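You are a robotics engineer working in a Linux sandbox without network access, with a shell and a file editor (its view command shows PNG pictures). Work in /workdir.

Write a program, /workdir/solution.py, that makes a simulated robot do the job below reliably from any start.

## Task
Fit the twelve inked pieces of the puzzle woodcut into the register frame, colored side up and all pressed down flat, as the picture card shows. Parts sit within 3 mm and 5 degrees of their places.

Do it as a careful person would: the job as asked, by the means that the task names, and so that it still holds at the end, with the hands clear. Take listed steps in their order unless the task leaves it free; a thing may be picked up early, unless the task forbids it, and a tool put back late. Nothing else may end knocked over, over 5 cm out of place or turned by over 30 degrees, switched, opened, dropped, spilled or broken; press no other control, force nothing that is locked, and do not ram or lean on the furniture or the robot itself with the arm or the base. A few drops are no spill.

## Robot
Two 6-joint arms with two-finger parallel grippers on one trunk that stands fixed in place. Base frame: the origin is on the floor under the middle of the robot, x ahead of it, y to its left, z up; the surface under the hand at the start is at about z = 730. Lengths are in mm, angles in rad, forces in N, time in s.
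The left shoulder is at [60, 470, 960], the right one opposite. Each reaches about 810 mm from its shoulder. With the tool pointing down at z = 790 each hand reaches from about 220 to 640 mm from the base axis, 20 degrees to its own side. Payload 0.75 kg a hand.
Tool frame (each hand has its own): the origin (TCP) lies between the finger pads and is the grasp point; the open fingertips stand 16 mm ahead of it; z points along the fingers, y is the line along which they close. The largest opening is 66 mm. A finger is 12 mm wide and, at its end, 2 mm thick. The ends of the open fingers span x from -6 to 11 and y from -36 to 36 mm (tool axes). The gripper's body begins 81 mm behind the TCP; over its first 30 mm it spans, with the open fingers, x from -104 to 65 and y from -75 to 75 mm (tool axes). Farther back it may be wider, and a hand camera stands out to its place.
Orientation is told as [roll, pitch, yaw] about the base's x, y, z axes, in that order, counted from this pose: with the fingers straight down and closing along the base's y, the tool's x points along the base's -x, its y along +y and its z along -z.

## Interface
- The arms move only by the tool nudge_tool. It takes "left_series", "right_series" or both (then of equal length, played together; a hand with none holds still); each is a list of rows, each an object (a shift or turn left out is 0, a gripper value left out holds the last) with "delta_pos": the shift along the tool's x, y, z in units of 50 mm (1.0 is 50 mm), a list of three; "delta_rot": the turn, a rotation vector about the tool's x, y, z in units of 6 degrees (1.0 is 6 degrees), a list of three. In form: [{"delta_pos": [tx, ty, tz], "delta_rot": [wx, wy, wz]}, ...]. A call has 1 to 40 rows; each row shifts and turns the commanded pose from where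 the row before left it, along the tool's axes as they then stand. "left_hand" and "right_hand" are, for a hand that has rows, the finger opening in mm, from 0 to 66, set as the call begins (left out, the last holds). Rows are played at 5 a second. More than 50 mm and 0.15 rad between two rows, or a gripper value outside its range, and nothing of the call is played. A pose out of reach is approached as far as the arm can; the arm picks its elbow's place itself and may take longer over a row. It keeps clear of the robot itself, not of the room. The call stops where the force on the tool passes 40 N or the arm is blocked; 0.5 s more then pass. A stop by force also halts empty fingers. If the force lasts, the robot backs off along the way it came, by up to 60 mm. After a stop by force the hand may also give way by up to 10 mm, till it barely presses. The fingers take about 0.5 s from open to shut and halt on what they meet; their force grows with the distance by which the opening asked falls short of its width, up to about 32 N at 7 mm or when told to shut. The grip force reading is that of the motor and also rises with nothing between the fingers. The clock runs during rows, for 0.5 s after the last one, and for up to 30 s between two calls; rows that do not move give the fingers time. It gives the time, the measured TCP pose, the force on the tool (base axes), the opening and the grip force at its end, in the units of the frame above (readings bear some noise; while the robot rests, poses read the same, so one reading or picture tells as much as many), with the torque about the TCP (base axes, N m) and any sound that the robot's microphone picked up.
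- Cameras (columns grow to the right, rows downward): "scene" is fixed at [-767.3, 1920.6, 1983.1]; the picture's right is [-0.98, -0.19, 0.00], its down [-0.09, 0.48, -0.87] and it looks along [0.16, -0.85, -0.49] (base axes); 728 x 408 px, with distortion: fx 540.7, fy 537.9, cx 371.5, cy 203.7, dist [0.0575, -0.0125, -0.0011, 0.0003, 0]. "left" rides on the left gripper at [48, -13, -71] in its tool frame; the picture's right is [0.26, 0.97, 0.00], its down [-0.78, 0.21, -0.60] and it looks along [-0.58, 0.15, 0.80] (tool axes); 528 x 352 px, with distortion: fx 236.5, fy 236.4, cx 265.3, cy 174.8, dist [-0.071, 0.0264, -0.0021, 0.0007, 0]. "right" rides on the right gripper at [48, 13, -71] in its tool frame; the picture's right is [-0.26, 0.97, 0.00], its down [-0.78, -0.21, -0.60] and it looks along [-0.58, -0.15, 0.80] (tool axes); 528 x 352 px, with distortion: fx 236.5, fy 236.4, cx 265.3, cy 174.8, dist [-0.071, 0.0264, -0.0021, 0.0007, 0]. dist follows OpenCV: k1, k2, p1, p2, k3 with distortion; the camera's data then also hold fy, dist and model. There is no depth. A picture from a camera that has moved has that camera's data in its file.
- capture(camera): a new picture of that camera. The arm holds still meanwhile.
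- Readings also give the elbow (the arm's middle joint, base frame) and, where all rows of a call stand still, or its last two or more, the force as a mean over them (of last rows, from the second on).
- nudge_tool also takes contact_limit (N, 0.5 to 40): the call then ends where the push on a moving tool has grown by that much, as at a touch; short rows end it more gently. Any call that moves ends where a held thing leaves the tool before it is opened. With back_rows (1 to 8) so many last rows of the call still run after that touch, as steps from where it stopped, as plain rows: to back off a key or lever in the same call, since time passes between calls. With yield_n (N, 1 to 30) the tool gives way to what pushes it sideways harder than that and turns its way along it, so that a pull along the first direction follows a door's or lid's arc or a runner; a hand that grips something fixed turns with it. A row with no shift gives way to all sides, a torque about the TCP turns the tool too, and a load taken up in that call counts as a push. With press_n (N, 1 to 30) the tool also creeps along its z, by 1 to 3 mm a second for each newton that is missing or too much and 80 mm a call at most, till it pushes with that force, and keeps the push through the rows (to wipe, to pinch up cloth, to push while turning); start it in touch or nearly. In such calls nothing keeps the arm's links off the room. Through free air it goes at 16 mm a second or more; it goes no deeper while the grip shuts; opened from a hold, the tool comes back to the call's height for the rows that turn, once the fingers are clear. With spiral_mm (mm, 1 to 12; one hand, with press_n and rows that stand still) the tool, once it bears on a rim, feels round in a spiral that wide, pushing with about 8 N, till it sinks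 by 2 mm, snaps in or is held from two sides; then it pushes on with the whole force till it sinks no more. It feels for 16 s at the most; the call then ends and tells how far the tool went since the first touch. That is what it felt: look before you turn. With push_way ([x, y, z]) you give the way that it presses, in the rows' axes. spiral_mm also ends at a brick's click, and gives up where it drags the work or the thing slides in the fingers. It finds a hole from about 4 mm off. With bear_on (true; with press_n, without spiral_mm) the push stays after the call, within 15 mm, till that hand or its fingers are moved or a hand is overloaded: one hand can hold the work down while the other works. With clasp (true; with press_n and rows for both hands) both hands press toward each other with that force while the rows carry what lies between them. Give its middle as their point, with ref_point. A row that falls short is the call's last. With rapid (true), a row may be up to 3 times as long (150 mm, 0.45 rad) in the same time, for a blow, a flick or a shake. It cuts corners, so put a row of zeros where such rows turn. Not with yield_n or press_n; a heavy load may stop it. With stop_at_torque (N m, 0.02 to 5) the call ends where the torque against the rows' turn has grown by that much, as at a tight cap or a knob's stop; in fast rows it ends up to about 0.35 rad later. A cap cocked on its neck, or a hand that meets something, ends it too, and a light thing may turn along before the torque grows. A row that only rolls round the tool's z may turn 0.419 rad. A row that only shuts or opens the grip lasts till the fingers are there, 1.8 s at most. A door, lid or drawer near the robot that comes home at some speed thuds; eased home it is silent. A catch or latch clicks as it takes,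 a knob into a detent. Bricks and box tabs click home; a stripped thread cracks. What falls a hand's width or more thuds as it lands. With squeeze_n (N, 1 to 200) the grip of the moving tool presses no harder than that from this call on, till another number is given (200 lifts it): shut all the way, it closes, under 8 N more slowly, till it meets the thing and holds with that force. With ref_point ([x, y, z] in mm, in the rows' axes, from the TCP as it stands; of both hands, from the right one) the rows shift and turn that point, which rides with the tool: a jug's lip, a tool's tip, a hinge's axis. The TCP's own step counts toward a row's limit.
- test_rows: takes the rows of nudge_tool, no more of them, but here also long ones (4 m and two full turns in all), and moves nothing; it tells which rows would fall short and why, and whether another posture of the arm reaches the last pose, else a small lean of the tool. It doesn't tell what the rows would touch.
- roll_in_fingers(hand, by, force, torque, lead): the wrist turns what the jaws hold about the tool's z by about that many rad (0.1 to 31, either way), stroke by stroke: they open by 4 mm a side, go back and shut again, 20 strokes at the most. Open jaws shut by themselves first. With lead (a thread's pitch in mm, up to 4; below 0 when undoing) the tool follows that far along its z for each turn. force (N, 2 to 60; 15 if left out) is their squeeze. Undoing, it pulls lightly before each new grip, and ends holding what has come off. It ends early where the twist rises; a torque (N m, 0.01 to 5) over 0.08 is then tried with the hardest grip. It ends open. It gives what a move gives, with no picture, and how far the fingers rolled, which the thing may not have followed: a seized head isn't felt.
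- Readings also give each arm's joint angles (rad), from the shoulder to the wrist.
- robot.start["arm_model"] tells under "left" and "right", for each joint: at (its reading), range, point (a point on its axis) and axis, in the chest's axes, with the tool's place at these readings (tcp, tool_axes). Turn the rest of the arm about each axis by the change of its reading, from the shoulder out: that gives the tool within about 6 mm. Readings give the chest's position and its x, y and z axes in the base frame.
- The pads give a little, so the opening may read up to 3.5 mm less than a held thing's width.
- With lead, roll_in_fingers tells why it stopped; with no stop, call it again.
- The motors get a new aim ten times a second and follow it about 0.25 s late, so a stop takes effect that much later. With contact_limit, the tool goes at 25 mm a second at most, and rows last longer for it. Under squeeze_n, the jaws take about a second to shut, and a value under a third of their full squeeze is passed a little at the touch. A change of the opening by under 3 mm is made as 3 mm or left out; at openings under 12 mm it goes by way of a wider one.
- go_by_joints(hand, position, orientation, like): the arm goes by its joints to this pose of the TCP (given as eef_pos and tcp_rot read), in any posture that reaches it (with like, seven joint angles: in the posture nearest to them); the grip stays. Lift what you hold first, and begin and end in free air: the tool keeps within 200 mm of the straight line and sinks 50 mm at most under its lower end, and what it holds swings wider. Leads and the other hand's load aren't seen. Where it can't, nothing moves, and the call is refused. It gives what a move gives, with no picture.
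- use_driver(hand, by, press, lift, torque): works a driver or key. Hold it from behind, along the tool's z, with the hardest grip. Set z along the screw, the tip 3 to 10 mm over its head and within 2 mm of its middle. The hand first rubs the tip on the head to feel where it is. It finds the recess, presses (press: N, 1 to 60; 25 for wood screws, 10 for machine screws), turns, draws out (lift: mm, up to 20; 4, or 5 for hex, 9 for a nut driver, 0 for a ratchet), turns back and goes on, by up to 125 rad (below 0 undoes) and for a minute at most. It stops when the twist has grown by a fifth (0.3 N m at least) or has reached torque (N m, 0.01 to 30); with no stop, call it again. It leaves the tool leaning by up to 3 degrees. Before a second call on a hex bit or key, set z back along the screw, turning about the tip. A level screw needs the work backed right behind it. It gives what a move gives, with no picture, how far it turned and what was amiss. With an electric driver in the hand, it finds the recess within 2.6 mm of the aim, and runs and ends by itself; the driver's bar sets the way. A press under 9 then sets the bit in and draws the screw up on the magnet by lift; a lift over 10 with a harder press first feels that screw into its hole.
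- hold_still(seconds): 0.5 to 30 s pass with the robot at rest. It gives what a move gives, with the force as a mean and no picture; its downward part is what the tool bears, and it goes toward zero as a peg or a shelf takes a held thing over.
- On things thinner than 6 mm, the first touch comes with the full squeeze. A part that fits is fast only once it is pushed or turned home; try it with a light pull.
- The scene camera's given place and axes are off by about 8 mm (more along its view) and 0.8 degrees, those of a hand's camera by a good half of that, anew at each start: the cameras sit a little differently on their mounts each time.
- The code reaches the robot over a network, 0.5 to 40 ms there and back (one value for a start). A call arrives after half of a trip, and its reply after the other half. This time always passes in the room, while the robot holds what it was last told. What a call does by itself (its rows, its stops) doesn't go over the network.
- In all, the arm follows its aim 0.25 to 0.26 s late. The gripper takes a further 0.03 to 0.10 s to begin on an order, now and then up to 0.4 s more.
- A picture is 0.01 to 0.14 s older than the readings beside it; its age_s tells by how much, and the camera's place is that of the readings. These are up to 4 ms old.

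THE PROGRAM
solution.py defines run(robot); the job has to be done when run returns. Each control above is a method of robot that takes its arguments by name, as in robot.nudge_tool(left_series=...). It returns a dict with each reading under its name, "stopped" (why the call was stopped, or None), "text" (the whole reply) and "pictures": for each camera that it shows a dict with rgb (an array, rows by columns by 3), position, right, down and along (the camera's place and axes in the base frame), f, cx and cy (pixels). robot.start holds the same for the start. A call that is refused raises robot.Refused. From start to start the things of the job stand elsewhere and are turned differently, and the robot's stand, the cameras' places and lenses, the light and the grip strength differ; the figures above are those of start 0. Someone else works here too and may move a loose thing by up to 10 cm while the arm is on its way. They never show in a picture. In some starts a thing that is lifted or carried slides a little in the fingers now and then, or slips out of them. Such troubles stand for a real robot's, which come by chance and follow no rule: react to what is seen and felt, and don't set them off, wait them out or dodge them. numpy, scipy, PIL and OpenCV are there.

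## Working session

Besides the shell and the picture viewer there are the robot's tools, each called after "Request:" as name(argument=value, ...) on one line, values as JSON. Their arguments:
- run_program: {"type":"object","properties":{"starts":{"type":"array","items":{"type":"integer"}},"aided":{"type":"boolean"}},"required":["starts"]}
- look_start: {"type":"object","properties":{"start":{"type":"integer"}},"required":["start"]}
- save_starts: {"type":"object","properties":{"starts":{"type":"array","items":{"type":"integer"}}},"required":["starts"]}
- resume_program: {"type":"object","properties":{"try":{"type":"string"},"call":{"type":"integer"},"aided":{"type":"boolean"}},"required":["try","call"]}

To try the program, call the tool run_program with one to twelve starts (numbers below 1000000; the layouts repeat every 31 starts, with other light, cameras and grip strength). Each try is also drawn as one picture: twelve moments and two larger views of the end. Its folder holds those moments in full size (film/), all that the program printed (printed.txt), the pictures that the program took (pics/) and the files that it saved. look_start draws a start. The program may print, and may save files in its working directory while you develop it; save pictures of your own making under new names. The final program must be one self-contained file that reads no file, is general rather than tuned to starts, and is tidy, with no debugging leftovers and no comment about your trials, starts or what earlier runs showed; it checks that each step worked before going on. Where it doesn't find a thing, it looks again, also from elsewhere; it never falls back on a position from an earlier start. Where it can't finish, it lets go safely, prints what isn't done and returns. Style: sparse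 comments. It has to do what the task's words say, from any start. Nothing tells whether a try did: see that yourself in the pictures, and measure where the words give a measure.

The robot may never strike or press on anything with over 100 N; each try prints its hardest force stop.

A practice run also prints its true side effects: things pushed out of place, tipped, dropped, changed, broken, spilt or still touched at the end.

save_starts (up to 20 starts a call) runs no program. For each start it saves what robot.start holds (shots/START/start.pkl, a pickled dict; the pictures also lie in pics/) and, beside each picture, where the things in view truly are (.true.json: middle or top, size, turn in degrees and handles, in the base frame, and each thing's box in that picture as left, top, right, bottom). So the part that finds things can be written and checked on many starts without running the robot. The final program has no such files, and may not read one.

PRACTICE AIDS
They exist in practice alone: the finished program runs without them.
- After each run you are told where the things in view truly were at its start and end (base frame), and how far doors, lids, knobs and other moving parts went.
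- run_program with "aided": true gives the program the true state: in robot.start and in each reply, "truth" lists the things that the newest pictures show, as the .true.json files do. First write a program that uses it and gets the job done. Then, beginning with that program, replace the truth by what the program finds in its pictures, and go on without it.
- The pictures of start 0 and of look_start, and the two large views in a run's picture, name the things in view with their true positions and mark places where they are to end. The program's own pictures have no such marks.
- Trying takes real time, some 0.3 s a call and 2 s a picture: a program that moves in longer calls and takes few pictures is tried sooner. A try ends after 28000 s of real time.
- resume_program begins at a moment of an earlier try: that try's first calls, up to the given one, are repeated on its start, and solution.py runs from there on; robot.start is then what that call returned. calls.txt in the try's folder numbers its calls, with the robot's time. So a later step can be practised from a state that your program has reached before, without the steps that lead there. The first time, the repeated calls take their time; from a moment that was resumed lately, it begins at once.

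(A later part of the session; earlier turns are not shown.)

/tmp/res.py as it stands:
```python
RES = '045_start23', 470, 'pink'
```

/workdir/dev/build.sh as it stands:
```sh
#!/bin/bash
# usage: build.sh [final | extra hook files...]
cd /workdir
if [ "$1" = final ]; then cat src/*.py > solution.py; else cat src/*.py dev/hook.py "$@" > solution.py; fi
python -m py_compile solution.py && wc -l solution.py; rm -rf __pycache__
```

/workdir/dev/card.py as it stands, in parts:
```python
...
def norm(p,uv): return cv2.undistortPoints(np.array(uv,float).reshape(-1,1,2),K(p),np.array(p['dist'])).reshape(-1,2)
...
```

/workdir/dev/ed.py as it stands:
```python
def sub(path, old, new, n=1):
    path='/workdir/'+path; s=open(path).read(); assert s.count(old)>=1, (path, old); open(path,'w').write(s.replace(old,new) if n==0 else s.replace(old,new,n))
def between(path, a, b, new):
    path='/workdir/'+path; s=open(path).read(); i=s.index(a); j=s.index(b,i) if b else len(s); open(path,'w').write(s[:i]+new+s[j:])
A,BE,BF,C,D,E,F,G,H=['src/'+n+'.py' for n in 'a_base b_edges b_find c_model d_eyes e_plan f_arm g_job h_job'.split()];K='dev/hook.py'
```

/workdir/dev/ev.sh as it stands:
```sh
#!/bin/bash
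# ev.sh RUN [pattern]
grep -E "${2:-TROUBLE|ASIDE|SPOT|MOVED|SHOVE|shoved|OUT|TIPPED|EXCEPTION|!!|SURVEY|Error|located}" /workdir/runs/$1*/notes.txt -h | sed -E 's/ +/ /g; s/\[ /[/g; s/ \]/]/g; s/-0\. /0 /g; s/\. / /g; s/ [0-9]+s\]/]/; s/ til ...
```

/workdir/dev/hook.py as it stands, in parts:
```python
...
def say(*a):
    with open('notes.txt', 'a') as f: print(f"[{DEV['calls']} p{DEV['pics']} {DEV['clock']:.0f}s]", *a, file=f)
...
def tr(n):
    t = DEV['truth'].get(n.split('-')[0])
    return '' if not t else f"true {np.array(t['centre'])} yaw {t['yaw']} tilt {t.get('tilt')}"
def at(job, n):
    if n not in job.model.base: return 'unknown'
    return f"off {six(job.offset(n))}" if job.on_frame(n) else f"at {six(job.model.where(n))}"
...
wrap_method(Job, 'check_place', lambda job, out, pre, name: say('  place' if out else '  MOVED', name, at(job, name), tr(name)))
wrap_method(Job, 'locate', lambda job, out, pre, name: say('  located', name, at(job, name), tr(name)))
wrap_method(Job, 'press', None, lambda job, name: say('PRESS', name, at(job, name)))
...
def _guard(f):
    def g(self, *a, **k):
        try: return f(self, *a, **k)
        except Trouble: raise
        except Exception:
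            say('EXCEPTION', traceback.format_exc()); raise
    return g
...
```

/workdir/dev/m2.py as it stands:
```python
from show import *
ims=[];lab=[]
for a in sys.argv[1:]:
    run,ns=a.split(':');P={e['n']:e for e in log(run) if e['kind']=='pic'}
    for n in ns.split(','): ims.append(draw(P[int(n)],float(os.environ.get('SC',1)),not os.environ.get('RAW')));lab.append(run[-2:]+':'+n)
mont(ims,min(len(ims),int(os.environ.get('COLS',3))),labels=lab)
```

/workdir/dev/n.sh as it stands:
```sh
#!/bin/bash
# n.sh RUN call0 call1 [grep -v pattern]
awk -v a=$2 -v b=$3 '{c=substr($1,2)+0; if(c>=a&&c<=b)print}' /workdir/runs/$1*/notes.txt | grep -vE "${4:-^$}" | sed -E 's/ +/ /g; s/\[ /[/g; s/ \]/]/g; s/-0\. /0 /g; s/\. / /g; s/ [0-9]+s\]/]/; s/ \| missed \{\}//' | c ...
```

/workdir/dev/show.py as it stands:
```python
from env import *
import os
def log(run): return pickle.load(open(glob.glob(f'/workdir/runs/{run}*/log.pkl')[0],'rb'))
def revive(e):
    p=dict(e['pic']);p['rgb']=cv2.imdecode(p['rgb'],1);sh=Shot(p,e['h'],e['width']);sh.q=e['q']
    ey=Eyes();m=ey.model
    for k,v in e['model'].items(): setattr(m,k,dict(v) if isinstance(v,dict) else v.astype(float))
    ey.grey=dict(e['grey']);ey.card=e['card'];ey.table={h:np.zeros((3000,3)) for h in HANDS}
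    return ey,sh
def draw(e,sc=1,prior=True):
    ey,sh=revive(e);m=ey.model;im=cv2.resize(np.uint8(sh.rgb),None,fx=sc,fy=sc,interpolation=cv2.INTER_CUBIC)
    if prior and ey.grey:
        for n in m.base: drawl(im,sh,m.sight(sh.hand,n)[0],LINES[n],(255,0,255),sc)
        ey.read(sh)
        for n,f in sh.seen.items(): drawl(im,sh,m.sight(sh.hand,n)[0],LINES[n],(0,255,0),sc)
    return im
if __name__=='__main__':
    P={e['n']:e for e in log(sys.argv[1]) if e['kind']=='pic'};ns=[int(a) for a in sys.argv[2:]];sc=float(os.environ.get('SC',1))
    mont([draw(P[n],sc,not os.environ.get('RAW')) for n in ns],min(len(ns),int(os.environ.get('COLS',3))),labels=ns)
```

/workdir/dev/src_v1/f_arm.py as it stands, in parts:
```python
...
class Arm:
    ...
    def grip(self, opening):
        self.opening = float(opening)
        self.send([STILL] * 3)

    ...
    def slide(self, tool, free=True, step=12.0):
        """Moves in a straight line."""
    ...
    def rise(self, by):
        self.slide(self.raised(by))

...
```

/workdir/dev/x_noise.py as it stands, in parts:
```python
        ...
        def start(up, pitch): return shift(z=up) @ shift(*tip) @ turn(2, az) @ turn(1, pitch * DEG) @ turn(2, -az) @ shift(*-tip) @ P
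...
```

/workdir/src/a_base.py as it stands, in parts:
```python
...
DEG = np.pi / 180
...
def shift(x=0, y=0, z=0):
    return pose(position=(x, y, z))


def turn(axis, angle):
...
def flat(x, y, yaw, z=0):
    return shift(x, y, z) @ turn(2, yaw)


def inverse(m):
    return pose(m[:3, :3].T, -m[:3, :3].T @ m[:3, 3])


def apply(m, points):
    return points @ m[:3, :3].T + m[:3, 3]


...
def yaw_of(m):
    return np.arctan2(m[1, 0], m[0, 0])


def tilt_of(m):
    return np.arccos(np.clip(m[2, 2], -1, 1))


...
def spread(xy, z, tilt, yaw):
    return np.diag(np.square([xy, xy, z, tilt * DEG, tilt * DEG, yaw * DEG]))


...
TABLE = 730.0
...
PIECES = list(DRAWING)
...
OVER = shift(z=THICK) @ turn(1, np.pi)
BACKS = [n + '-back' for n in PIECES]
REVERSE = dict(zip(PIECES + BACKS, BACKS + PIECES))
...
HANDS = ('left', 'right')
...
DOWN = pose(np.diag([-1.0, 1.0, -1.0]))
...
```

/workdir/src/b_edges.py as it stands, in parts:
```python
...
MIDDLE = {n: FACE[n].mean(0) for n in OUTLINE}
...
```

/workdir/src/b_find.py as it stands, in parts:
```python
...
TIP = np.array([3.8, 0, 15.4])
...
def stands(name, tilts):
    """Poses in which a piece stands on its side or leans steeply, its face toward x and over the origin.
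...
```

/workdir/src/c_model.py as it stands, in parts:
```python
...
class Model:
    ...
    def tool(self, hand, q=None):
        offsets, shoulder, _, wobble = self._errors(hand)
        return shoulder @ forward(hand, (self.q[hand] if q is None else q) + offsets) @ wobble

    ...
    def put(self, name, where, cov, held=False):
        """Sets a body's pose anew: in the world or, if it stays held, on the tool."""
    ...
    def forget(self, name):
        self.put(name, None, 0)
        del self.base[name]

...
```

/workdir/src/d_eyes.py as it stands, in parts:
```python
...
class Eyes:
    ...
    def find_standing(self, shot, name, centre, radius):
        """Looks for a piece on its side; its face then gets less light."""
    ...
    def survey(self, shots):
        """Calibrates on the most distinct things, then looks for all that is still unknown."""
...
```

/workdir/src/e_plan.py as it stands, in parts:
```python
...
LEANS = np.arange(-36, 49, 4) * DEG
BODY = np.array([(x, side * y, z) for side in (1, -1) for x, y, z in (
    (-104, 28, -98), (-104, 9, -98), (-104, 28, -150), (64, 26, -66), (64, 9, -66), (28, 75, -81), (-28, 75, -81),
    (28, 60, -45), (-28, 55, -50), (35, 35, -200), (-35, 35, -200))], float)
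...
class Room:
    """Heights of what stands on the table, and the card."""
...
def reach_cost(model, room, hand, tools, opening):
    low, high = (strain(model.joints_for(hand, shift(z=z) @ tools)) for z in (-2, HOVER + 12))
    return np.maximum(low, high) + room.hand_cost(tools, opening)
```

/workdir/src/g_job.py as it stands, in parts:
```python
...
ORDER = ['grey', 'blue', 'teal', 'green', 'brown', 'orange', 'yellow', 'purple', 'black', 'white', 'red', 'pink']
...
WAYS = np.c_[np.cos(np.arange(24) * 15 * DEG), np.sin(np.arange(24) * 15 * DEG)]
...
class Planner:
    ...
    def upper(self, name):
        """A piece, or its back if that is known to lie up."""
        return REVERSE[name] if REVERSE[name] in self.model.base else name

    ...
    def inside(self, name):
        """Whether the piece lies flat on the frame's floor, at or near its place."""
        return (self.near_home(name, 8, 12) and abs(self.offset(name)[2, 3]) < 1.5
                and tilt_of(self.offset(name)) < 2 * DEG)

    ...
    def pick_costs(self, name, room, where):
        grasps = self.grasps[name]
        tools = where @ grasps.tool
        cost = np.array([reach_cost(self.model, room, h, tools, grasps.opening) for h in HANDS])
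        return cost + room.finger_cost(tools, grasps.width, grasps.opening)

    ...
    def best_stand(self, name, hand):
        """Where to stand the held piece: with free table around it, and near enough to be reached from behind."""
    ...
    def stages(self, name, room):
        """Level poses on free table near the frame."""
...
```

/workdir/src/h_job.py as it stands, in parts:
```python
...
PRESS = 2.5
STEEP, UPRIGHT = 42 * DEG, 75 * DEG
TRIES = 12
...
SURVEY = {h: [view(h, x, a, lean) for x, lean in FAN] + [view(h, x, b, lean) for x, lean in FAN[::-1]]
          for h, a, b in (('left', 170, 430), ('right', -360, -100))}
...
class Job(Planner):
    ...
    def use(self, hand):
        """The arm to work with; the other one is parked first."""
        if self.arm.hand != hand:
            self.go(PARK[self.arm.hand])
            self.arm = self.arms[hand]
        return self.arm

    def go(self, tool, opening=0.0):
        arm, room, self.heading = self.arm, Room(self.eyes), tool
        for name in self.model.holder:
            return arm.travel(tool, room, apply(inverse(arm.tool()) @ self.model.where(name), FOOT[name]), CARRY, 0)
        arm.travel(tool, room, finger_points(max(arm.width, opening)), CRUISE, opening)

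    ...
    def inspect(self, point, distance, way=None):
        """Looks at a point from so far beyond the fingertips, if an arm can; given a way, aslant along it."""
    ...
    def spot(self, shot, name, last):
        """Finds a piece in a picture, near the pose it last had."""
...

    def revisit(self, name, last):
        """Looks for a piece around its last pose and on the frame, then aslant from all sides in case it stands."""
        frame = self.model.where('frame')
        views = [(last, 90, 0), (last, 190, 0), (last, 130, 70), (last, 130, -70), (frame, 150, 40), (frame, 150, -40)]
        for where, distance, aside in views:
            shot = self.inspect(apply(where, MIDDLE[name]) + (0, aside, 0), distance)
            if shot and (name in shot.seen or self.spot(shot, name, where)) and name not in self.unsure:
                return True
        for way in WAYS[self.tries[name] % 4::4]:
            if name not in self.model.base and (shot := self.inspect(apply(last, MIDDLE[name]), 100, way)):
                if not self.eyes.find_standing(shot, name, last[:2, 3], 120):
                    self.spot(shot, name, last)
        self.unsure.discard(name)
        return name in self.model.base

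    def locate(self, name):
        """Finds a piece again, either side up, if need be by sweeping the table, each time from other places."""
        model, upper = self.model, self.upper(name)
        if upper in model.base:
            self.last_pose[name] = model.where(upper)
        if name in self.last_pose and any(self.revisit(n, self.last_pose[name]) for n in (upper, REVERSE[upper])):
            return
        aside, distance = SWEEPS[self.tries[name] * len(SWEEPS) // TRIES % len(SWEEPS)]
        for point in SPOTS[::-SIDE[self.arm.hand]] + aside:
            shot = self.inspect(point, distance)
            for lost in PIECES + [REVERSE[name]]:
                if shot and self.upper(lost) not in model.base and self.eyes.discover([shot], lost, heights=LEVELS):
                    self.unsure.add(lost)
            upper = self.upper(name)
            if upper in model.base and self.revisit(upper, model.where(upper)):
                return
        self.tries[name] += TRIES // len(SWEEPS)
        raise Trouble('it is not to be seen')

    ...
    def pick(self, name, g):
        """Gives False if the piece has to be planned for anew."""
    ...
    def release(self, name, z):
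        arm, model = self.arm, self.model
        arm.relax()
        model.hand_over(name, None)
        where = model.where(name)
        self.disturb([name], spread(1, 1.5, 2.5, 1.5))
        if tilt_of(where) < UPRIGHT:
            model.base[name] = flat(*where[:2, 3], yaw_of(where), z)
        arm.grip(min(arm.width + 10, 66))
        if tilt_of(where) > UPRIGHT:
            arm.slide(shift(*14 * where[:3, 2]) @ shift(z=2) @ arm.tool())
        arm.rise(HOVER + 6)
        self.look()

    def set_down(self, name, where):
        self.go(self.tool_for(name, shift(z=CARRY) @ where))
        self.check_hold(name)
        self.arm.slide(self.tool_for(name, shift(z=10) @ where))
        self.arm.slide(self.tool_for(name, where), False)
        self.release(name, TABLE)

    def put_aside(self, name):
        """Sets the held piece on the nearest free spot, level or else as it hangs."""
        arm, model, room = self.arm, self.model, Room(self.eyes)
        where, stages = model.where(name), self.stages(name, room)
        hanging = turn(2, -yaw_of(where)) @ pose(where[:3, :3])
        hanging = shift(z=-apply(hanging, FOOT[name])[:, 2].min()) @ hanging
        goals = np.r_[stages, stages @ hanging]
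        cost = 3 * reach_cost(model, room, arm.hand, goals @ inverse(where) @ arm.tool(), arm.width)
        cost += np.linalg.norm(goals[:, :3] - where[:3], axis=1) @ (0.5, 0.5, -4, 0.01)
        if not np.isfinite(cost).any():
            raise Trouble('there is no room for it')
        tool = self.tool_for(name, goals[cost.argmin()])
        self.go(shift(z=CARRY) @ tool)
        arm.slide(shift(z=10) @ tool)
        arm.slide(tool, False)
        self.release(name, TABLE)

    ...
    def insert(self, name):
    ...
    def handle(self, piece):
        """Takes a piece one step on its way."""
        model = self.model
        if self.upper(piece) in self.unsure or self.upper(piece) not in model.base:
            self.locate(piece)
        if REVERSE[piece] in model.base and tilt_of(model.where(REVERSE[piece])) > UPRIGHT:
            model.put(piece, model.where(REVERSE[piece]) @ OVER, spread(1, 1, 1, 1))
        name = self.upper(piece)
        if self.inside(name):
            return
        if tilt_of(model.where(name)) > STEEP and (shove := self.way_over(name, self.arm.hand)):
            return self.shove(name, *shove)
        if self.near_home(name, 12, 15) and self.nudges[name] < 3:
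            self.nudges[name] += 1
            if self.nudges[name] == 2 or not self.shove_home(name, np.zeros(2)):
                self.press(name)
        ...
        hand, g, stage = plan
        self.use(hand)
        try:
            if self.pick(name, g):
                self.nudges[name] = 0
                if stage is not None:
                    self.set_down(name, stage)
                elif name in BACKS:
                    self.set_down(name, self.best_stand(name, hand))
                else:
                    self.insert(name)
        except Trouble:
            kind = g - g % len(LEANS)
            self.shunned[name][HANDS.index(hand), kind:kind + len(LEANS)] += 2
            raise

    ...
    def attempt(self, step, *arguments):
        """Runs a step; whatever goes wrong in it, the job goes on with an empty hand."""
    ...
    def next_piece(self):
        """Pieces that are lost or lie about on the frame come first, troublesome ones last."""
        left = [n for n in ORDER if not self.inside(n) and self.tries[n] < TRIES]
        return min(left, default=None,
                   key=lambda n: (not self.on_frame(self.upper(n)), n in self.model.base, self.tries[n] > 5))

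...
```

```bash
cd /workdir && dev/n.sh 046_start23 0 100 "xxx" | cut -c1-210 | head -110
```

```text
[1 p1] look left seen yellow black purple brown green frame blue red white teal | missed {'orange': 0.7}
[2 p1] travel left err [-0.9 0.5 -1.] q [1.15, 0.79, 1.07, -0.2, 1.05, 0.72]
[3 p2] look left seen yellow purple brown frame blue orange white teal
[3 p2] SPOT pink-back True at [376.2 -93.4 730 0 0 -80.1] true [381 -93 739.] yaw 100.0 tilt 180
[3 p2] PLAN pink-back right g 66 cost 3.8 w 34.7 lean -44 at [376.2 -93.4 730 0 0 -80.1] stage None
[4 p2] travel left err [0.1 -0.2 0.4] q [0.07, 0.04, 1.75, -0.03, 1.34, 0.09]
[5 p2] travel right err [0.6 -0.9 -0.4] q [1.13, 0.57, 1.93, -1.38, 0.62, -1.08]
[6 p3] look right seen yellow purple brown blue orange white teal pink-back
[6 p3] place pink-back at [376 -93.4 730 0 0 -79.9] true [381 -93 739.] yaw 100.0 tilt 180
[7 p3] slide by [-0.6 1.1 -29.5] err [-0.4 0.7 0.7] F [-1.8, -3.3, 2.6]
[8 p3] slide C by [0.4 -0.7 -14.7] err [-0.1 -0.3 -0.6] F [-0.4, -4.1, 3.0]
[9 p3] grip 0 -> 32.8 33.3
[10 p3] slide by [0 0 40.] err [-0.4 -0.1 0.5] F [2.3, 4.2, -4.5]
[11 p4] look right seen yellow purple brown blue orange white teal pink-back
[11 p4] hold pink-back change [-1.1 3.7 0.5 0 0.5 2.7] at [379 -91.8 771 0.2 0.5 -77.1] true [384 -92 780.] yaw 103.0 tilt 180
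[13 p4] travel right err [-0.1 0 -0.6] q [1.18, 0.79, 1.45, -0.8, 1.36, 2.65]
[14 p5] look right seen pink-back
[14 p5] hold pink-back change [0.3 1.2 0.6 2.1 -1 0.1] at [371.8 -135 791.9 -81.2 -35.2 13.] true [372 -128 792.] yaw -150.0 tilt 95
[15 p5] slide by [0 -0.5 -28.7] err [0.1 -0.4 -0.2] F [-1.7, -5.6, 1.8]
[16 p5] slide C by [-0.1 0.4 -9.8] err [0.2 0 0.6] F [-3.0, -6.0, 3.9]
[16 p5] letting pink-back at [371.8 -135.9 754.2 -83.4 -34.5 11.5]
[18 p5] grip 42.8 -> 42.5 0.1
[19 p5] slide by [-6.9 12.2 2.] err [-0.7 0.5 -0.3] F [-1.1, -5.4, 2.6]
[20 p5] slide by [0 0 38.] err [-0.1 0.4 0.8] F [2.3, 5.2, -3.3]
[21 p6] look right seen | missed {'pink-back': 0.84}
[21 p6] RELEASED pink-back at [371.9 -135.9 754.2 -83.4 -34.5 11.3] unsure true [337 -138 749.] yaw -152.0 tilt 90 TIPPED pink 90
[22 p6] travel right err [0.3 -0.1 0.2] q [0.85, 0.49, 1.54, -0.0, 1.1, 2.61]
[23 p7] look right seen
[23 p7] refit pink-back False
[23 p7] refit pink-back True
[23 p7] find_tipped pink-back True
[23 p7] SPOT pink-back True at [246.4 -125 733.4 12.7 -36.4 -17.] true [337 -138 749.] yaw -152.0 tilt 90
[23 p7] located pink unknown true [337 -138 749.] yaw -152.0 tilt 90
[23 p7] PLAN pink-back right g 396 cost 19.4 w 54.6 lean -44 at [246.4 -125 733.4 12.7 -36.4 -17.] stage None
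[24 p7] travel right err [0.5 0.8 0.7] q [0.93, 0.33, 2.13, 0.56, 0.53, 0.59]
[25 p8] look right seen | missed {'pink-back': 1.0}
[25 p8] refit pink-back False
[25 p8] refit pink-back False
[25 p8] find_tipped pink-back False
[25 p8] SPOT pink-back False unknown true [337 -138 749.] yaw -152.0 tilt 90
[25 p8] MOVED pink-back at [246.4 -125 733.4 12.7 -36.4 -17.] true [337 -138 749.] yaw -152.0 tilt 90
[26 p8] slide by [0 0 9.4] err [0 -0.9 -0.5] F [0.2, -0.8, -3.2]
[27 p8] travel right err [0.5 -0.2 -0.4] q [0.99, 0.42, 1.73, 0.15, 1.16, 0.58]
[28 p9] look right seen | missed {'pink-back': 1.0}
[28 p9] refit pink-back False
[28 p9] refit pink-back False
[28 p9] find_tipped pink-back False
[28 p9] SPOT pink-back False unknown true [337 -138 749.] yaw -152.0 tilt 90
[29 p9] travel right err [-0.1 0.2 -0.9] q [1.0, 0.27, 1.59, 0.14, 1.44, 0.63]
[30 p10] look right seen
[30 p10] refit pink-back False
[30 p10] refit pink-back False
[30 p10] find_tipped pink-back False
[30 p10] SPOT pink-back False unknown true [337 -138 749.] yaw -152.0 tilt 90
[31 p10] travel right err [-0.2 -0.2 -0.7] q [1.07, 0.53, 1.38, 0.16, 1.38, 0.7]
[32 p11] look right seen
[32 p11] refit pink-back False
[32 p11] refit pink-back False
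[32 p11] find_tipped pink-back False
[32 p11] SPOT pink-back False unknown true [337 -138 749.] yaw -152.0 tilt 90
[33 p11] travel right err [0.5 0.3 -0.5] q [0.86, 0.16, 1.97, 0.17, 1.15, 0.71]
[34 p12] look right seen
[34 p12] refit pink-back False
[34 p12] refit pink-back True
[34 p12] find_tipped pink-back True
[34 p12] SPOT pink-back True at [201.5 -62.5 733 -13.9 37.6 -0.4] true [337 -138 749.] yaw -152.0 tilt 90
[34 p12] located pink unknown true [337 -138 749.] yaw -152.0 tilt 90
[34 p12] PLAN pink-back left g 32 cost 1.6 w 38.9 lean -4 at [201.5 -62.5 733 -13.9 37.6 -0.4] stage [275.1 -10.2]
[35 p12] travel right err [-0.2 -0.6 -0.9] q [0.06, 0.04, 1.75, -0.01, 1.35, -0.01]
[36 p12] travel left err [0.2 0.7 -1.] q [1.08, 1.01, 0.93, 0.61, 1.39, -1.5]
[37 p13] look left seen | missed {'pink-back': 0.84}
[37 p13] refit pink-back False
[37 p13] refit pink-back False
[37 p13] find_tipped pink-back False
[37 p13] SPOT pink-back False unknown true [337 -138 749.] yaw -152.0 tilt 90
[37 p13] MOVED pink-back at [201.5 -62.5 733 -13.9 37.6 -0.4] true [337 -138 749.] yaw -152.0 tilt 90
[38 p13] slide by [0 0 8.4] err [0.2 0.6 0.9] F [0.6, -2.2, -3.4]
[39 p13] travel left err [0.8 -0.6 0.9] q [1.05, 0.68, 1.36, 0.53, 1.04, -1.56]
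[40 p14] look left seen | missed {'pink-back': 1.0}
[40 p14] refit pink-back False
[40 p14] refit pink-back False
[40 p14] find_tipped pink-back False
[40 p14] SPOT pink-back False unknown true [337 -138 749.] yaw -152.0 tilt 90
[41 p14] travel left err [0.3 0.2 0.4] q [1.06, 0.55, 1.19, 0.26, 1.33, -1.33]
[42 p15] look left seen
[42 p15] refit pink-back False
[42 p15] refit pink-back False
[42 p15] find_tipped pink-back False
[42 p15] SPOT pink-back False unknown true [337 -138 749.] yaw -152.0 tilt 90
[43 p15] travel left err [0.7 -0.5 0.2] q [1.01, 0.63, 1.26, 0.31, 1.36, -1.93]
[44 p16] look left seen
[44 p16] refit pink-back False
[44 p16] refit pink-back False
[44 p16] find_tipped pink-back False
[44 p16] SPOT pink-back False unknown true [337 -138 749.] yaw -152.0 tilt 90
[45 p16] travel left err [-0.3 0.3 -0.4] q [1.07, 0.84, 0.95, 0.47, 1.25, -1.4]
[46 p17] look left seen
[46 p17] refit pink-back False
[46 p17] refit pink-back False
[46 p17] find_tipped pink-back False
[46 p17] SPOT pink-back False unknown true [337 -138 749.] yaw -152.0 tilt 90
[47 p17] travel left err [0.8 -0.9 0.5] q [0.68, 0.54, 1.29, 0.05, 1.3, -1.4]
[48 p18] look left seen black purple brown green frame grey blue red orange white
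[48 p18] refit pink-back False
[48 p18] find_tipped pink-back False
[48 p18] SPOT pink-back False unknown true [337 -138 749.] yaw -152.0 tilt 90
[49 p18] travel left err [-0.1 0.3 -0.3] q [0.71, 0.7, 1.02, 0.18, 1.38, -1.4]
[50 p19] look left seen yellow purple brown green frame blue orange white teal
[50 p19] refit pink-back False
[50 p19] find_tipped pink-back False
```

```bash
cd /workdir/dev && export OMP_NUM_THREADS=1 OPENBLAS_NUM_THREADS=1; ls -la ../runs/046_start23/log.pkl; RAW=1 python m2.py 046_start23:3,4,5,6,7,12
```

```text
-rw-r--r-- 1 agent agent 74856413 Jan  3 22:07 ../runs/046_start23/log.pkl
```

View /tmp/m.png

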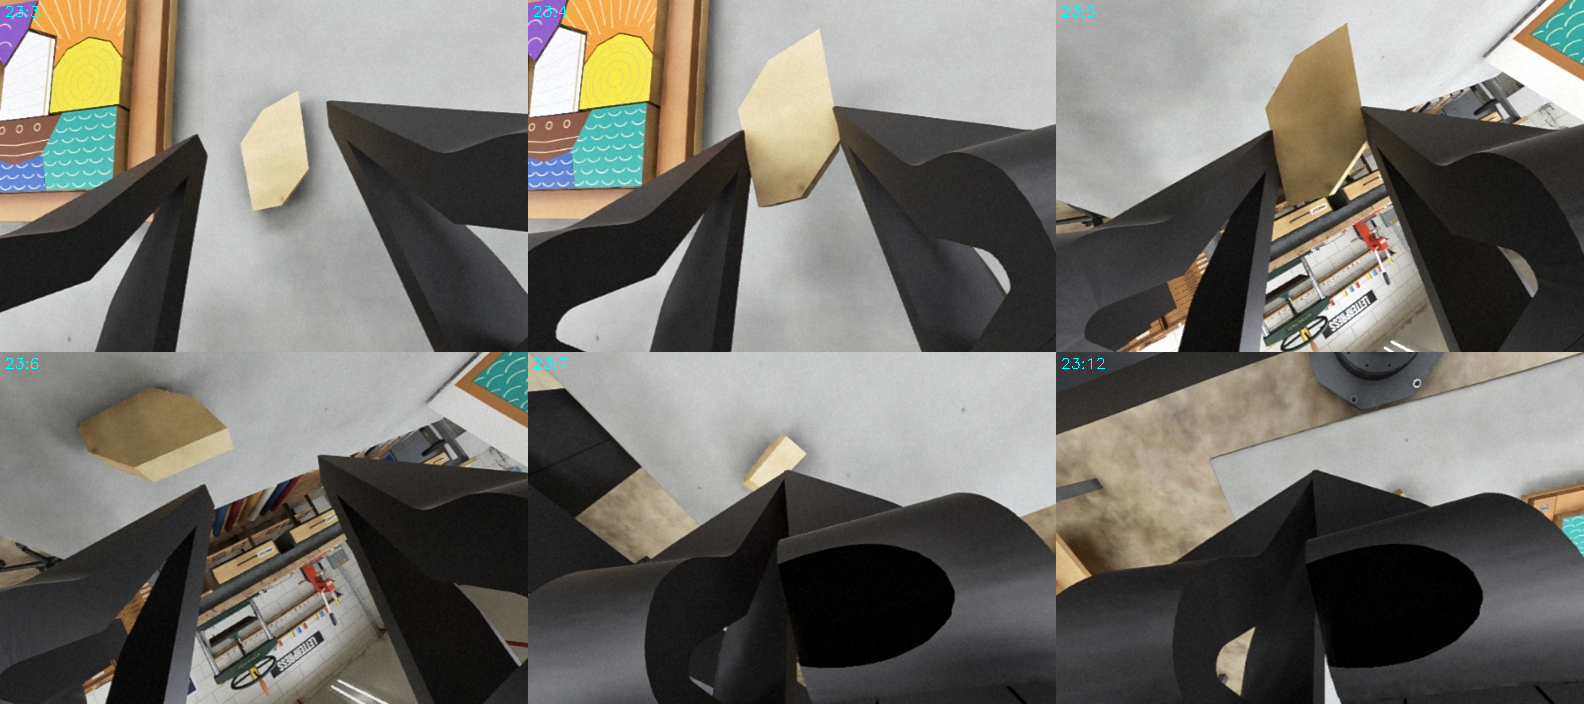

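```bash
cd /workdir && cat > /tmp/e4.py <<'E'
import sys; sys.path.insert(0,'/workdir/dev')
from ed import *
between(H,"    def revisit(self, name, last):","    def locate(",'''    def revisit(self, name, last):
        """Looks for a piece around its last pose and on the frame, then aslant from all sides in case it stands."""
        model, frame = self.model, self.model.where('frame')
        views = [(last, 90, 0), (last, 190, 0), (last, 130, 70), (last, 130, -70), (frame, 150, 40), (frame, 150, -40)]
        for where, distance, aside in views:
            shot = self.inspect(apply(where, MIDDLE[name]) + (0, aside, 0), distance)
            if shot and name not in shot.seen and self.spot(shot, name, where) and name in BACKS:
                # Much else has the colour of bare wood, so a second look has to bear it out.
                shot = self.inspect(apply(model.where(name), MIDDLE[name]), 0.6 * distance)
                if not shot or name not in shot.seen:
                    model.forget(name)
            if shot and name in shot.seen and name not in self.unsure:
                return True
        if name in BACKS and name in model.base:
            model.forget(name)
        for way in WAYS[self.tries[name] % 4::4] if name in PIECES else []:
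            if name not in model.base and (shot := self.inspect(apply(last, MIDDLE[name]), 100, way)):
                if not self.eyes.find_standing(shot, name, last[:2, 3], 120):
                    self.spot(shot, name, last)
        self.unsure.discard(name)
        return name in model.base

''')
sub(H,"""        if REVERSE[piece] in model.base and tilt_of(model.where(REVERSE[piece])) > UPRIGHT:
            model.put(piece, model.where(REVERSE[piece]) @ OVER, spread(1, 1, 1, 1))
""","")
sub(H,"""                    self.set_down(name, self.best_stand(name, hand))
""","""                    self.stand_up(name)
""")
sub(H,"""    def put_aside(self, name):""",'''    def stand_up(self, back):
        """Stands a piece that is held face down on its side. It may roll, so it is then looked for by its face."""
        self.set_down(back, self.best_stand(back, self.arm.hand))
        self.last_pose[REVERSE[back]] = self.model.where(back) @ OVER
        self.model.forget(back)
        self.unsure.discard(back)

    def put_aside(self, name):''')
sub(H,"STEEP, UPRIGHT = 42 * DEG, 75 * DEG","STEEP = 42 * DEG")
sub(H,"""        if tilt_of(where) < UPRIGHT:
            model.base[name] = flat(*where[:2, 3], yaw_of(where), z)
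        arm.grip(min(arm.width + 10, 66))
        if tilt_of(where) > UPRIGHT:
            arm.slide(shift(*14 * where[:3, 2]) @ shift(z=2) @ arm.tool())
""","""        arm.grip(min(arm.width + 10, 66))
        if tilt_of(where) > STEEP:
            arm.slide(shift(*14 * where[:3, 2]) @ shift(z=2) @ arm.tool())
        else:
            model.base[name] = flat(*where[:2, 3], yaw_of(where), z)
""")
sub(K,"say('  located', name, at(job, name), tr(name))","say('  located', job.upper(name), at(job, job.upper(name)), tr(name))")
E
python /tmp/e4.py; cat > dev/x_flip.py <<'E'
def flip(job, name, rng):
    m, G = job.model, job.grasps[name]
    for _ in range(3):
        room = Room(job.eyes, name)
        c = job.pick_costs(name, room, m.where(name)) + 3 * G.cost + 0.8 * (np.arange(len(G.cost)) % len(LEANS))
        h, g = np.unravel_index(c.argmin(), c.shape)
        if not np.isfinite(c.min()): return
        arm = job.use(HANDS[h])
        if job.pick(name, g): break
    else: return
    lean = LEANS[g % len(LEANS)] + 145 * DEG
    t = turn(1, -lean) @ DOWN @ shift(*-TIP); t = shift(z=26 - apply(t, BODY)[:, 2].min()) @ t
    st = job.stages(name, room); tools = st @ t
    c = reach_cost(m, room, arm.hand, tools, 66.0) + np.linalg.norm(st[:, :2, 3] - (430, m.where('frame')[1, 3]), axis=1) / 40 + np.abs(st[:, 0, 3] - 430) / 30
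    job.go(tools[c.argmin()])
    w = m.where(name); m.put(name, flat(*w[:2, 3], yaw_of(w), TABLE), spread(15, .1, .1, 15)); job.unsure.add(name)
    arm.grip(66); arm.grip(66); arm.rise(20)
    say('FLIPPED', name, tr(name))
def toss(job, name, rng):
    m = job.model; job.locate(name); back = job.upper(name)
    if back == name: return
    G = job.grasps[back]; room = Room(job.eyes, back)
    c = job.pick_costs(back, room, m.where(back)) + G.cost
    h, g = np.unravel_index(c.argmin(), c.shape); arm = job.use(HANDS[h])
    if not job.pick(back, g): return
    goals = np.array([m.where('frame') @ flat(rng.uniform(-105, 105), rng.uniform(-85, 60), rng.uniform(-3.1, 3.1), 45) for _ in range(40)])
    tools = goals @ inverse(m.where(back)) @ arm.tool()
    c = reach_cost(m, room, arm.hand, tools, 66.0)
    job.go(tools[np.flatnonzero(c < c.min() + 2)[0]])
    w = m.where(back); m.put(back, flat(*w[:2, 3], yaw_of(w), TABLE), spread(15, .1, .1, 15)); job.unsure.add(back)
    arm.grip(66); arm.rise(20)
    say('TOSSED', name, tr(name))
def _work(job):
    job.survey(SURVEY)
    rng = np.random.default_rng(int(abs(job.robot.start['pictures']['left']['f']) * 100))
    for name in ORDER:
        if rng.random() < PFLIP:
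            job.attempt(flip, job, name, rng)
            if rng.random() < PTOSS: job.attempt(toss, job, name, rng)
        while (n := job.next_piece()) and not (ORDER.index(n) > ORDER.index(name) and (job.inside(name) or job.tries[name] >= TRIES)):
            if ORDER.index(n) > ORDER.index(name): break
            job.attempt(job.handle, n); job.tries[n] += 1
    while n := job.next_piece():
        job.attempt(job.handle, n); job.tries[n] += 1
    print(dict(job.tries))
flip, toss = _guard(flip), _guard(toss)
Job.work = _guard(_work)
E
echo "PFLIP, PTOSS = 1, 0" > /tmp/res.py; dev/build.sh /tmp/res.py dev/x_flip.py
```

```text
2397 solution.py
```

Request:
run_program(starts=[666], aided=true)

```text
start 666: the program ran to its end; ended at 2310 s after 1155 calls; force stops 0; side effects: none; picture: runs/047_start666/film.png
truly, at the start (base frame, mm): grey woodcut piece middle [465.0, 413.0, 739.0], turned 102.0 degrees; blue woodcut piece middle [380.0, 226.0, 739.0], turned -163.0 degrees; teal woodcut piece middle [486.0, -150.0, 739.0], turned -127.0 degrees; green woodcut piece middle [311.0, -89.0, 739.0], turned -12.0 degrees; brown woodcut piece middle [636.0, -220.0, 739.0], turned 139.0 degrees; yellow woodcut piece middle [394.0, 319.0, 739.0], turned 118.0 degrees; white woodcut piece middle [526.0, -60.0, 739.0], turned -10.0 degrees; pink woodcut piece middle [455.0, -238.0, 739.0], turned 93.0 degrees; red woodcut piece middle [558.0, 188.0, 739.0], turned -41.0 degrees; black woodcut piece middle [294.0, 14.0, 739.0], turned -34.0 degrees; purple woodcut piece middle [324.0, 462.0, 739.0], turned -95.0 degrees; orange woodcut piece middle [558.0, 378.0, 739.0], turned -121.0 degrees; picture card middle [743.0, 136.0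, 863.0], turned -89.0 degrees; scrap tray middle [350.0, 610.0, 745.0], turned -90.0 degrees
truly, at the end (base frame, mm): grey woodcut piece middle [381.0, 152.0, 748.0], turned -90.0 degrees; blue woodcut piece middle [374.0, 90.0, 748.0], turned -90.0 degrees; teal woodcut piece middle [387.0, 28.0, 748.0], turned -90.0 degrees; green woodcut piece middle [407.0, 140.0, 748.0], turned -90.0 degrees; brown woodcut piece middle [395.0, 78.0, 748.0], turned -91.0 degrees; yellow woodcut piece middle [436.0, 26.0, 748.0], turned -91.0 degrees; white woodcut piece middle [443.0, 73.0, 748.0], turned -91.0 degrees; pink woodcut piece middle [443.0, 113.0, 748.0], turned -90.0 degrees; red woodcut piece middle [455.0, 146.0, 748.0], turned -90.0 degrees; black woodcut piece middle [577.0, 265.0, 740.0], turned 162.0 degrees; purple woodcut piece middle [475.0, 106.0, 748.0], turned -90.0 degrees; scrap tray middle [350.0, 610.0, 745.0], turned -90.0 degrees; knurled end nut middle [550.0, 710.0, 738.0], turned -90.0 degrees; roller handle middle [560.0, 790.0, 752.0], turned -90.0 degrees
{'grey': 1, 'blue': 1, 'teal': 1, 'green': 1, 'brown': 3, 'orange': 12, 'yellow': 3, 'purple': 2, 'black': 16, 'white': 2, 'red': 1, 'pink': 3}
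Not in place: black, purple, orange. Last trouble: it is not to be seen
{'SURVEY:': 1, 'TROUBLE': 4, 'SPOT': 174, 'PLAN': 26, 'IN': 10, 'RELEASED': 13, 'FLIPPED': 11, 'SHOVE': 13, 'MOVED': 14} inside 10
clock 2309.8 calls 1155 pics 434 cpu 338
```

```bash
cd /workdir && dev/ev.sh 047_start666 "TROUBLE|FLIPPED|located|PLAN|RELEASED .*back|EXCEP|MOVED|SHOVE|SPOT.*back True" | cut -c1-170
```

```text
[51 p21] TROUBLE stopped in row 7 (left hand): the held thing left the tool; the commanded pose is now the measured one
[55 p22] located grey at [487.7 380.2 738.7 -5 -12.2 75.6] true [483 377 739.] yaw 73.0 tilt 0
[55 p22] PLAN grey left g 8 cost 0.7 w 34.7 lean -4 at [487.7 380.2 738.7 -5 -12.2 75.6] stage None
[88 p31] FLIPPED blue true [403 396 739.] yaw -100.0 tilt 0
[90 p32] located blue at [407.1 395.3 730 0 0 -100.6] true [403 396 739.] yaw -100.0 tilt 0
[90 p32] PLAN blue left g 9 cost 1.3 w 23.2 lean 0 at [407.1 395.3 730 0 0 -100.6] stage None
[125 p41] FLIPPED teal true [301 -254 739.] yaw 46.0 tilt 0
[127 p42] located teal at [301.4 -252.2 730 0 0 46.3] true [301 -254 739.] yaw 46.0 tilt 0
[127 p42] PLAN teal right g 7 cost 0.0 w 49.2 lean -8 at [301.4 -252.2 730 0 0 46.3] stage None
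[160 p51] FLIPPED green true [401 -157 739.] yaw -151.0 tilt 0
[162 p52] located green at [402.1 -157 730 0 0 -151.4] true [401 -157 739.] yaw -151.0 tilt 0
[162 p52] SHOVE blue right [-2.5 -0.3 0.] off [-0.2 0.8 0 0 0.1 -2.4]
[171 p54] PLAN green right g 22 cost 2.0 w 35.0 lean -36 at [402.1 -157.1 730 0 0 -151.4] stage None
[201 p63] FLIPPED brown true [524 -198 745.] yaw 156.0 tilt 90
[227 p75] located brown at [517.2 -164 741.7 55.6 -8.3 -39.7] true [524 -198 745.] yaw 156.0 tilt 90
[227 p75] SHOVE brown right [14 24.2 -0.] at [517.2 -164 741.7 55.6 -8.3 -39.7]
[249 p86] located brown at [520.9 -207.1 744.5 41.8 115.4 122.2] true [524 -198 745.] yaw 156.0 tilt 90
[249 p86] SHOVE brown right [-11.7 -25.4 0.] at [520.9 -207.1 744.5 41.8 115.4 122.2]
[261 p89] located brown at [516.1 -219.9 730 0 0 169.4] true [516 -219 739.] yaw 170.0 tilt 0
[261 p89] SHOVE green left [-6.6 2.3 0.] off [2 4.7 0.1 0 0 1.6]
[273 p92] located blue off [-1.1 -1 0.1 0 0 0.1] true [374 90 748.] yaw -90.0 tilt 0
[273 p92] PLAN brown right g 3 cost 1.4 w 31.2 lean -24 at [516.1 -220 730 0 0 169.4] stage None
[307 p101] FLIPPED orange true [237 385 739.] yaw 62.0 tilt 180
[336 p115] SPOT orange-back True at [242.2 386.3 733.2 -1 4.7 -119.1] true [237 385 739.] yaw 62.0 tilt 180
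[338 p116] located orange-back at [242 385.7 730.2 -0.6 1 -118.6] true [237 385 739.] yaw 62.0 tilt 180
[338 p116] PLAN orange-back left g 114 cost 15.1 w 42.0 lean -28 at [242 385.7 730.2 -0.6 1 -118.6] stage None
[341 p117] MOVED orange-back at [242 385.7 730.2 -0.6 1 -118.6] true [237 385 739.] yaw 62.0 tilt 180
[343 p118] located orange-back at [242.2 385.7 730 0 0 -118.2] true [237 385 739.] yaw 62.0 tilt 180
[343 p118] PLAN orange-back left g 114 cost 15.1 w 42.0 lean -28 at [242.2 385.7 730 0 0 -118.2] stage None
[345 p119] MOVED orange-back at [242.2 385.7 730 0 0 -118.2] true [237 385 739.] yaw 62.0 tilt 180
[347 p120] located orange-back at [242.2 385.8 730 0 0 -118.3] true [237 385 739.] yaw 62.0 tilt 180
[347 p120] PLAN orange-back left g 114 cost 15.1 w 42.0 lean -28 at [242.2 385.8 730 0 0 -118.3] stage None
[349 p121] MOVED orange-back at [242.2 385.8 730 0 0 -118.3] true [237 385 739.] yaw 62.0 tilt 180
[351 p122] located orange-back at [242.1 385.7 730 0 0 -118.2] true [237 385 739.] yaw 62.0 tilt 180
[351 p122] PLAN orange-back left g 114 cost 15.1 w 42.0 lean -28 at [242.1 385.7 730 0 0 -118.2] stage None
[353 p123] MOVED orange-back at [242.1 385.7 730 0 0 -118.2] true [237 385 739.] yaw 62.0 tilt 180
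[355 p124] located orange-back at [242.1 385.6 730 0 0 -118.2] true [237 385 739.] yaw 62.0 tilt 180
[355 p124] PLAN orange-back left g 114 cost 15.1 w 42.0 lean -28 at [242.1 385.6 730 0 0 -118.2] stage None
[357 p125] MOVED orange-back at [242.1 385.6 730 0 0 -118.2] true [237 385 739.] yaw 62.0 tilt 180
[359 p126] located orange-back at [242 385.5 730 0 0 -118.2] true [237 385 739.] yaw 62.0 tilt 180
[359 p126] PLAN orange-back left g 114 cost 15.1 w 42.0 lean -28 at [242 385.5 730 0 0 -118.2] stage None
[361 p127] MOVED orange-back at [242 385.5 730 0 0 -118.2] true [237 385 739.] yaw 62.0 tilt 180
[363 p128] located orange-back at [242.2 385.7 730 0 0 -118.3] true [237 385 739.] yaw 62.0 tilt 180
[363 p128] PLAN orange-back left g 114 cost 15.1 w 42.0 lean -28 at [242.2 385.7 730 0 0 -118.3] stage None
[365 p129] MOVED orange-back at [242.2 385.7 730 0 0 -118.3] true [237 385 739.] yaw 62.0 tilt 180
[367 p130] located orange-back at [242 385.7 730 0 0 -118.2] true [237 385 739.] yaw 62.0 tilt 180
[367 p130] PLAN orange-back left g 114 cost 15.1 w 42.0 lean -28 at [242 385.7 730 0 0 -118.2] stage None
[369 p131] MOVED orange-back at [242 385.7 730 0 0 -118.2] true [237 385 739.] yaw 62.0 tilt 180
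[371 p132] located orange-back at [242.1 385.6 730 0 0 -118.3] true [237 385 739.] yaw 62.0 tilt 180
[371 p132] PLAN orange-back left g 114 cost 15.1 w 42.0 lean -28 at [242.1 385.6 730 0 0 -118.3] stage None
[373 p133] MOVED orange-back at [242.1 385.6 730 0 0 -118.3] true [237 385 739.] yaw 62.0 tilt 180
[375 p134] located orange-back at [242.1 385.5 730 0 0 -118.2] true [237 385 739.] yaw 62.0 tilt 180
[375 p134] PLAN orange-back left g 114 cost 15.1 w 42.0 lean -28 at [242.1 385.5 730 0 0 -118.2] stage None
[377 p135] MOVED orange-back at [242.1 385.5 730 0 0 -118.2] true [237 385 739.] yaw 62.0 tilt 180
[379 p136] located orange-back at [242 385.6 730 0 0 -118.2] true [237 385 739.] yaw 62.0 tilt 180
[379 p136] PLAN orange-back left g 114 cost 15.1 w 42.0 lean -28 at [242 385.6 730 0 0 -118.2] stage None
[381 p137] MOVED orange-back at [242 385.6 730 0 0 -118.2] true [237 385 739.] yaw 62.0 tilt 180
[383 p138] located orange-back at [242.1 385.8 730 0 0 -118.3] true [237 385 739.] yaw 62.0 tilt 180
[383 p138] PLAN orange-back left g 114 cost 15.1 w 42.0 lean -28 at [242.1 385.8 730 0 0 -118.3] stage None
[385 p139] MOVED orange-back at [242.1 385.8 730 0 0 -118.3] true [237 385 739.] yaw 62.0 tilt 180
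[398 p141] FLIPPED yellow true [503 323 739.] yaw -7.0 tilt 180
[428 p155] SPOT yellow-back True at [507 320.9 730 0 0 172.8] true [503 323 739.] yaw -7.0 tilt 180
[430 p156] located yellow-back at [506.9 320.8 730 0 0 172.8] true [503 323 739.] yaw -7.0 tilt 180
[430 p156] PLAN yellow-back left g 67 cost 3.7 w 53.2 lean -40 at [506.9 320.8 730 0 0 172.8] stage None
[446 p160] RELEASED yellow-back at [528.6 346.9 753.5 -34.6 -94.1 76.8] unsure true [516 344 753.] yaw -60.0 tilt 90 TIPPED yellow 90 TIPPED orange 180
[464 p169] located yellow at [512.7 337.8 751.7 -70.8 58.7 -31.5] true [516 344 753.] yaw -60.0 tilt 90
[464 p169] SHOVE yellow left [-24.2 -14.1 0.] at [512.7 337.8 751.7 -70.8 58.7 -31.5]
[475 p172] located yellow at [500.3 327.3 730 0 0 -43.3] true [496 329 739.] yaw -43.0 tilt 0
[475 p172] SHOVE brown left [-4.5 0.2 0.] off [-0.1 3 0.1 0.1 -0.1 0.9]
[484 p174] PLAN yellow left g 29 cost 0.4 w 53.2 lean -8 at [500.3 327.3 730 0 0 -43.3] stage None
[520 p183] FLIPPED purple true [441 314 753.] yaw 29.0 tilt 90
[546 p195] located purple at [450.4 304.7 751.9 -88.2 -22.8 22.6] true [441 314 753.] yaw 29.0 tilt 90
[546 p195] SHOVE purple left [13.5 -24.5 0.] at [450.4 304.7 751.9 -88.2 -22.8 22.6]
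[557 p198] located purple at [459 287.9 730 0 0 30.7] true [455 289 739.] yaw 31.0 tilt 0
[557 p198] PLAN purple left g 9 cost 2.7 w 30.7 lean 0 at [459 287.9 730 0 0 30.7] stage None
[590 p207] FLIPPED black true [577 265 740.] yaw 162.0 tilt 90
[618 p220] SPOT black-back True at [576.7 275.4 746.1 -1 22.9 -108.6] true [577 265 740.] yaw 162.0 tilt 90
[687 p254] TROUBLE it is not to be seen
[709 p264] located black at [263 278.8 748 0 0 -87.4] true [577 265 740.] yaw 162.0 tilt 90
[709 p264] PLAN black left g 8 cost 0.6 w 21.1 lean -4 at [263 278.8 748 0 0 -87.4] stage None
[711 p265] MOVED black at [263 278.8 748 0 0 -87.4] true [577 265 740.] yaw 162.0 tilt 90
[724 p267] FLIPPED white true [422 -172 739.] yaw 13.0 tilt 0
[726 p268] located white at [422.7 -172.3 730 0 0 12.3] true [422 -172 739.] yaw 13.0 tilt 0
[726 p268] PLAN white right g 31 cost 0.0 w 41.2 lean 0 at [422.7 -172.3 730 0 0 12.3] stage [302.9 -50.5]
[742 p272] PLAN white left g 30 cost 0.0 w 41.2 lean -4 at [303.7 -50.5 730 0 0 180.] stage None
[777 p281] FLIPPED red true [357 283 739.] yaw 146.0 tilt 0
[779 p282] located red at [361.2 282.8 730 0 0 146.] true [357 283 739.] yaw 146.0 tilt 0
[779 p282] PLAN red left g 9 cost 1.4 w 28.0 lean 0 at [361.2 282.8 730 0 0 146.] stage None
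[802 p290] MOVED pink at [457.4 -244.5 730 0 0 76.9] true [457 -244 739.] yaw 77.0 tilt 0
[814 p292] FLIPPED pink 
[842 p305] SPOT pink-back True at [440.2 -211.9 730 0 0 -165.6] 
[844 p306] located pink-back at [440.2 -212.1 730 0 0 -165.6] 
[844 p306] PLAN pink-back right g 45 cost 3.5 w 34.7 lean -40 at [440.2 -212.1 730 0 0 -165.6] stage None
[860 p310] RELEASED pink-back at [458.1 -238.7 760.4 29.9 -110.5 -110.9] unsure true [412 -252 746.] yaw 9.0 tilt 90 TIPPED pink 90 TIPPED black 90 TIPPED orange 180
[876 p318] located pink at [411.6 -242.7 744.2 77.1 -62 72.3] true [412 -252 746.] yaw 9.0 tilt 90
[876 p318] SHOVE pink right [-4 27.7 0.] at [411.6 -242.7 744.2 77.1 -62 72.3]
[888 p321] located pink at [409.3 -231.7 730 0 0 89.5] true [409 -232 739.] yaw 90.0 tilt 0
[888 p321] SHOVE red left [0.3 -0.9 0.] off [0.6 -2 0.2 0 0 0.2]
[898 p323] SHOVE red left [-0.2 1.5 0.] off [3 -1.3 0.2 0 0 -0.1]
[906 p325] SHOVE white left [-1 0 0.] off [0.1 -0.3 0.2 0 0 -0.5]
[917 p328] located green off [1.3 -1.2 0.1 0 0 0.6] true [407 139 748.] yaw -90.0 tilt 0
[917 p328] SHOVE green left [-1 2.3 0.] off [1.3 -1.2 0.1 0 0 0.6]
[928 p331] located purple off [-0.6 0.6 0.1 0 0 -0.3] true [475 109 748.] yaw -90.0 tilt 0
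[928 p331] SHOVE purple left [1.5 -1.3 0.] off [-0.6 0.6 0.1 0 0 -0.3]
[939 p334] located green off [-0.6 -1.3 0.1 0 0 -0.1] true [407 141 748.] yaw -90.0 tilt 0
[939 p334] PLAN pink right g 22 cost 1.4 w 38.9 lean -36 at [409.2 -231.8 730 0 0 89.5] stage None
[990 p354] SPOT black-back True at [215.3 291.5 743.1 111.1 12.4 128.3] true [577 265 740.] yaw 162.0 tilt 90
[1059 p388] TROUBLE it is not to be seen
[1154 p434] TROUBLE it is not to be seen
```

```bash
cd /workdir/dev && export OMP_NUM_THREADS=1 OPENBLAS_NUM_THREADS=1; RAW=1 python m2.py 047_start666:114,115,116,117,214,215,216,217,218,219,264,63
```

```text
(no output)
```

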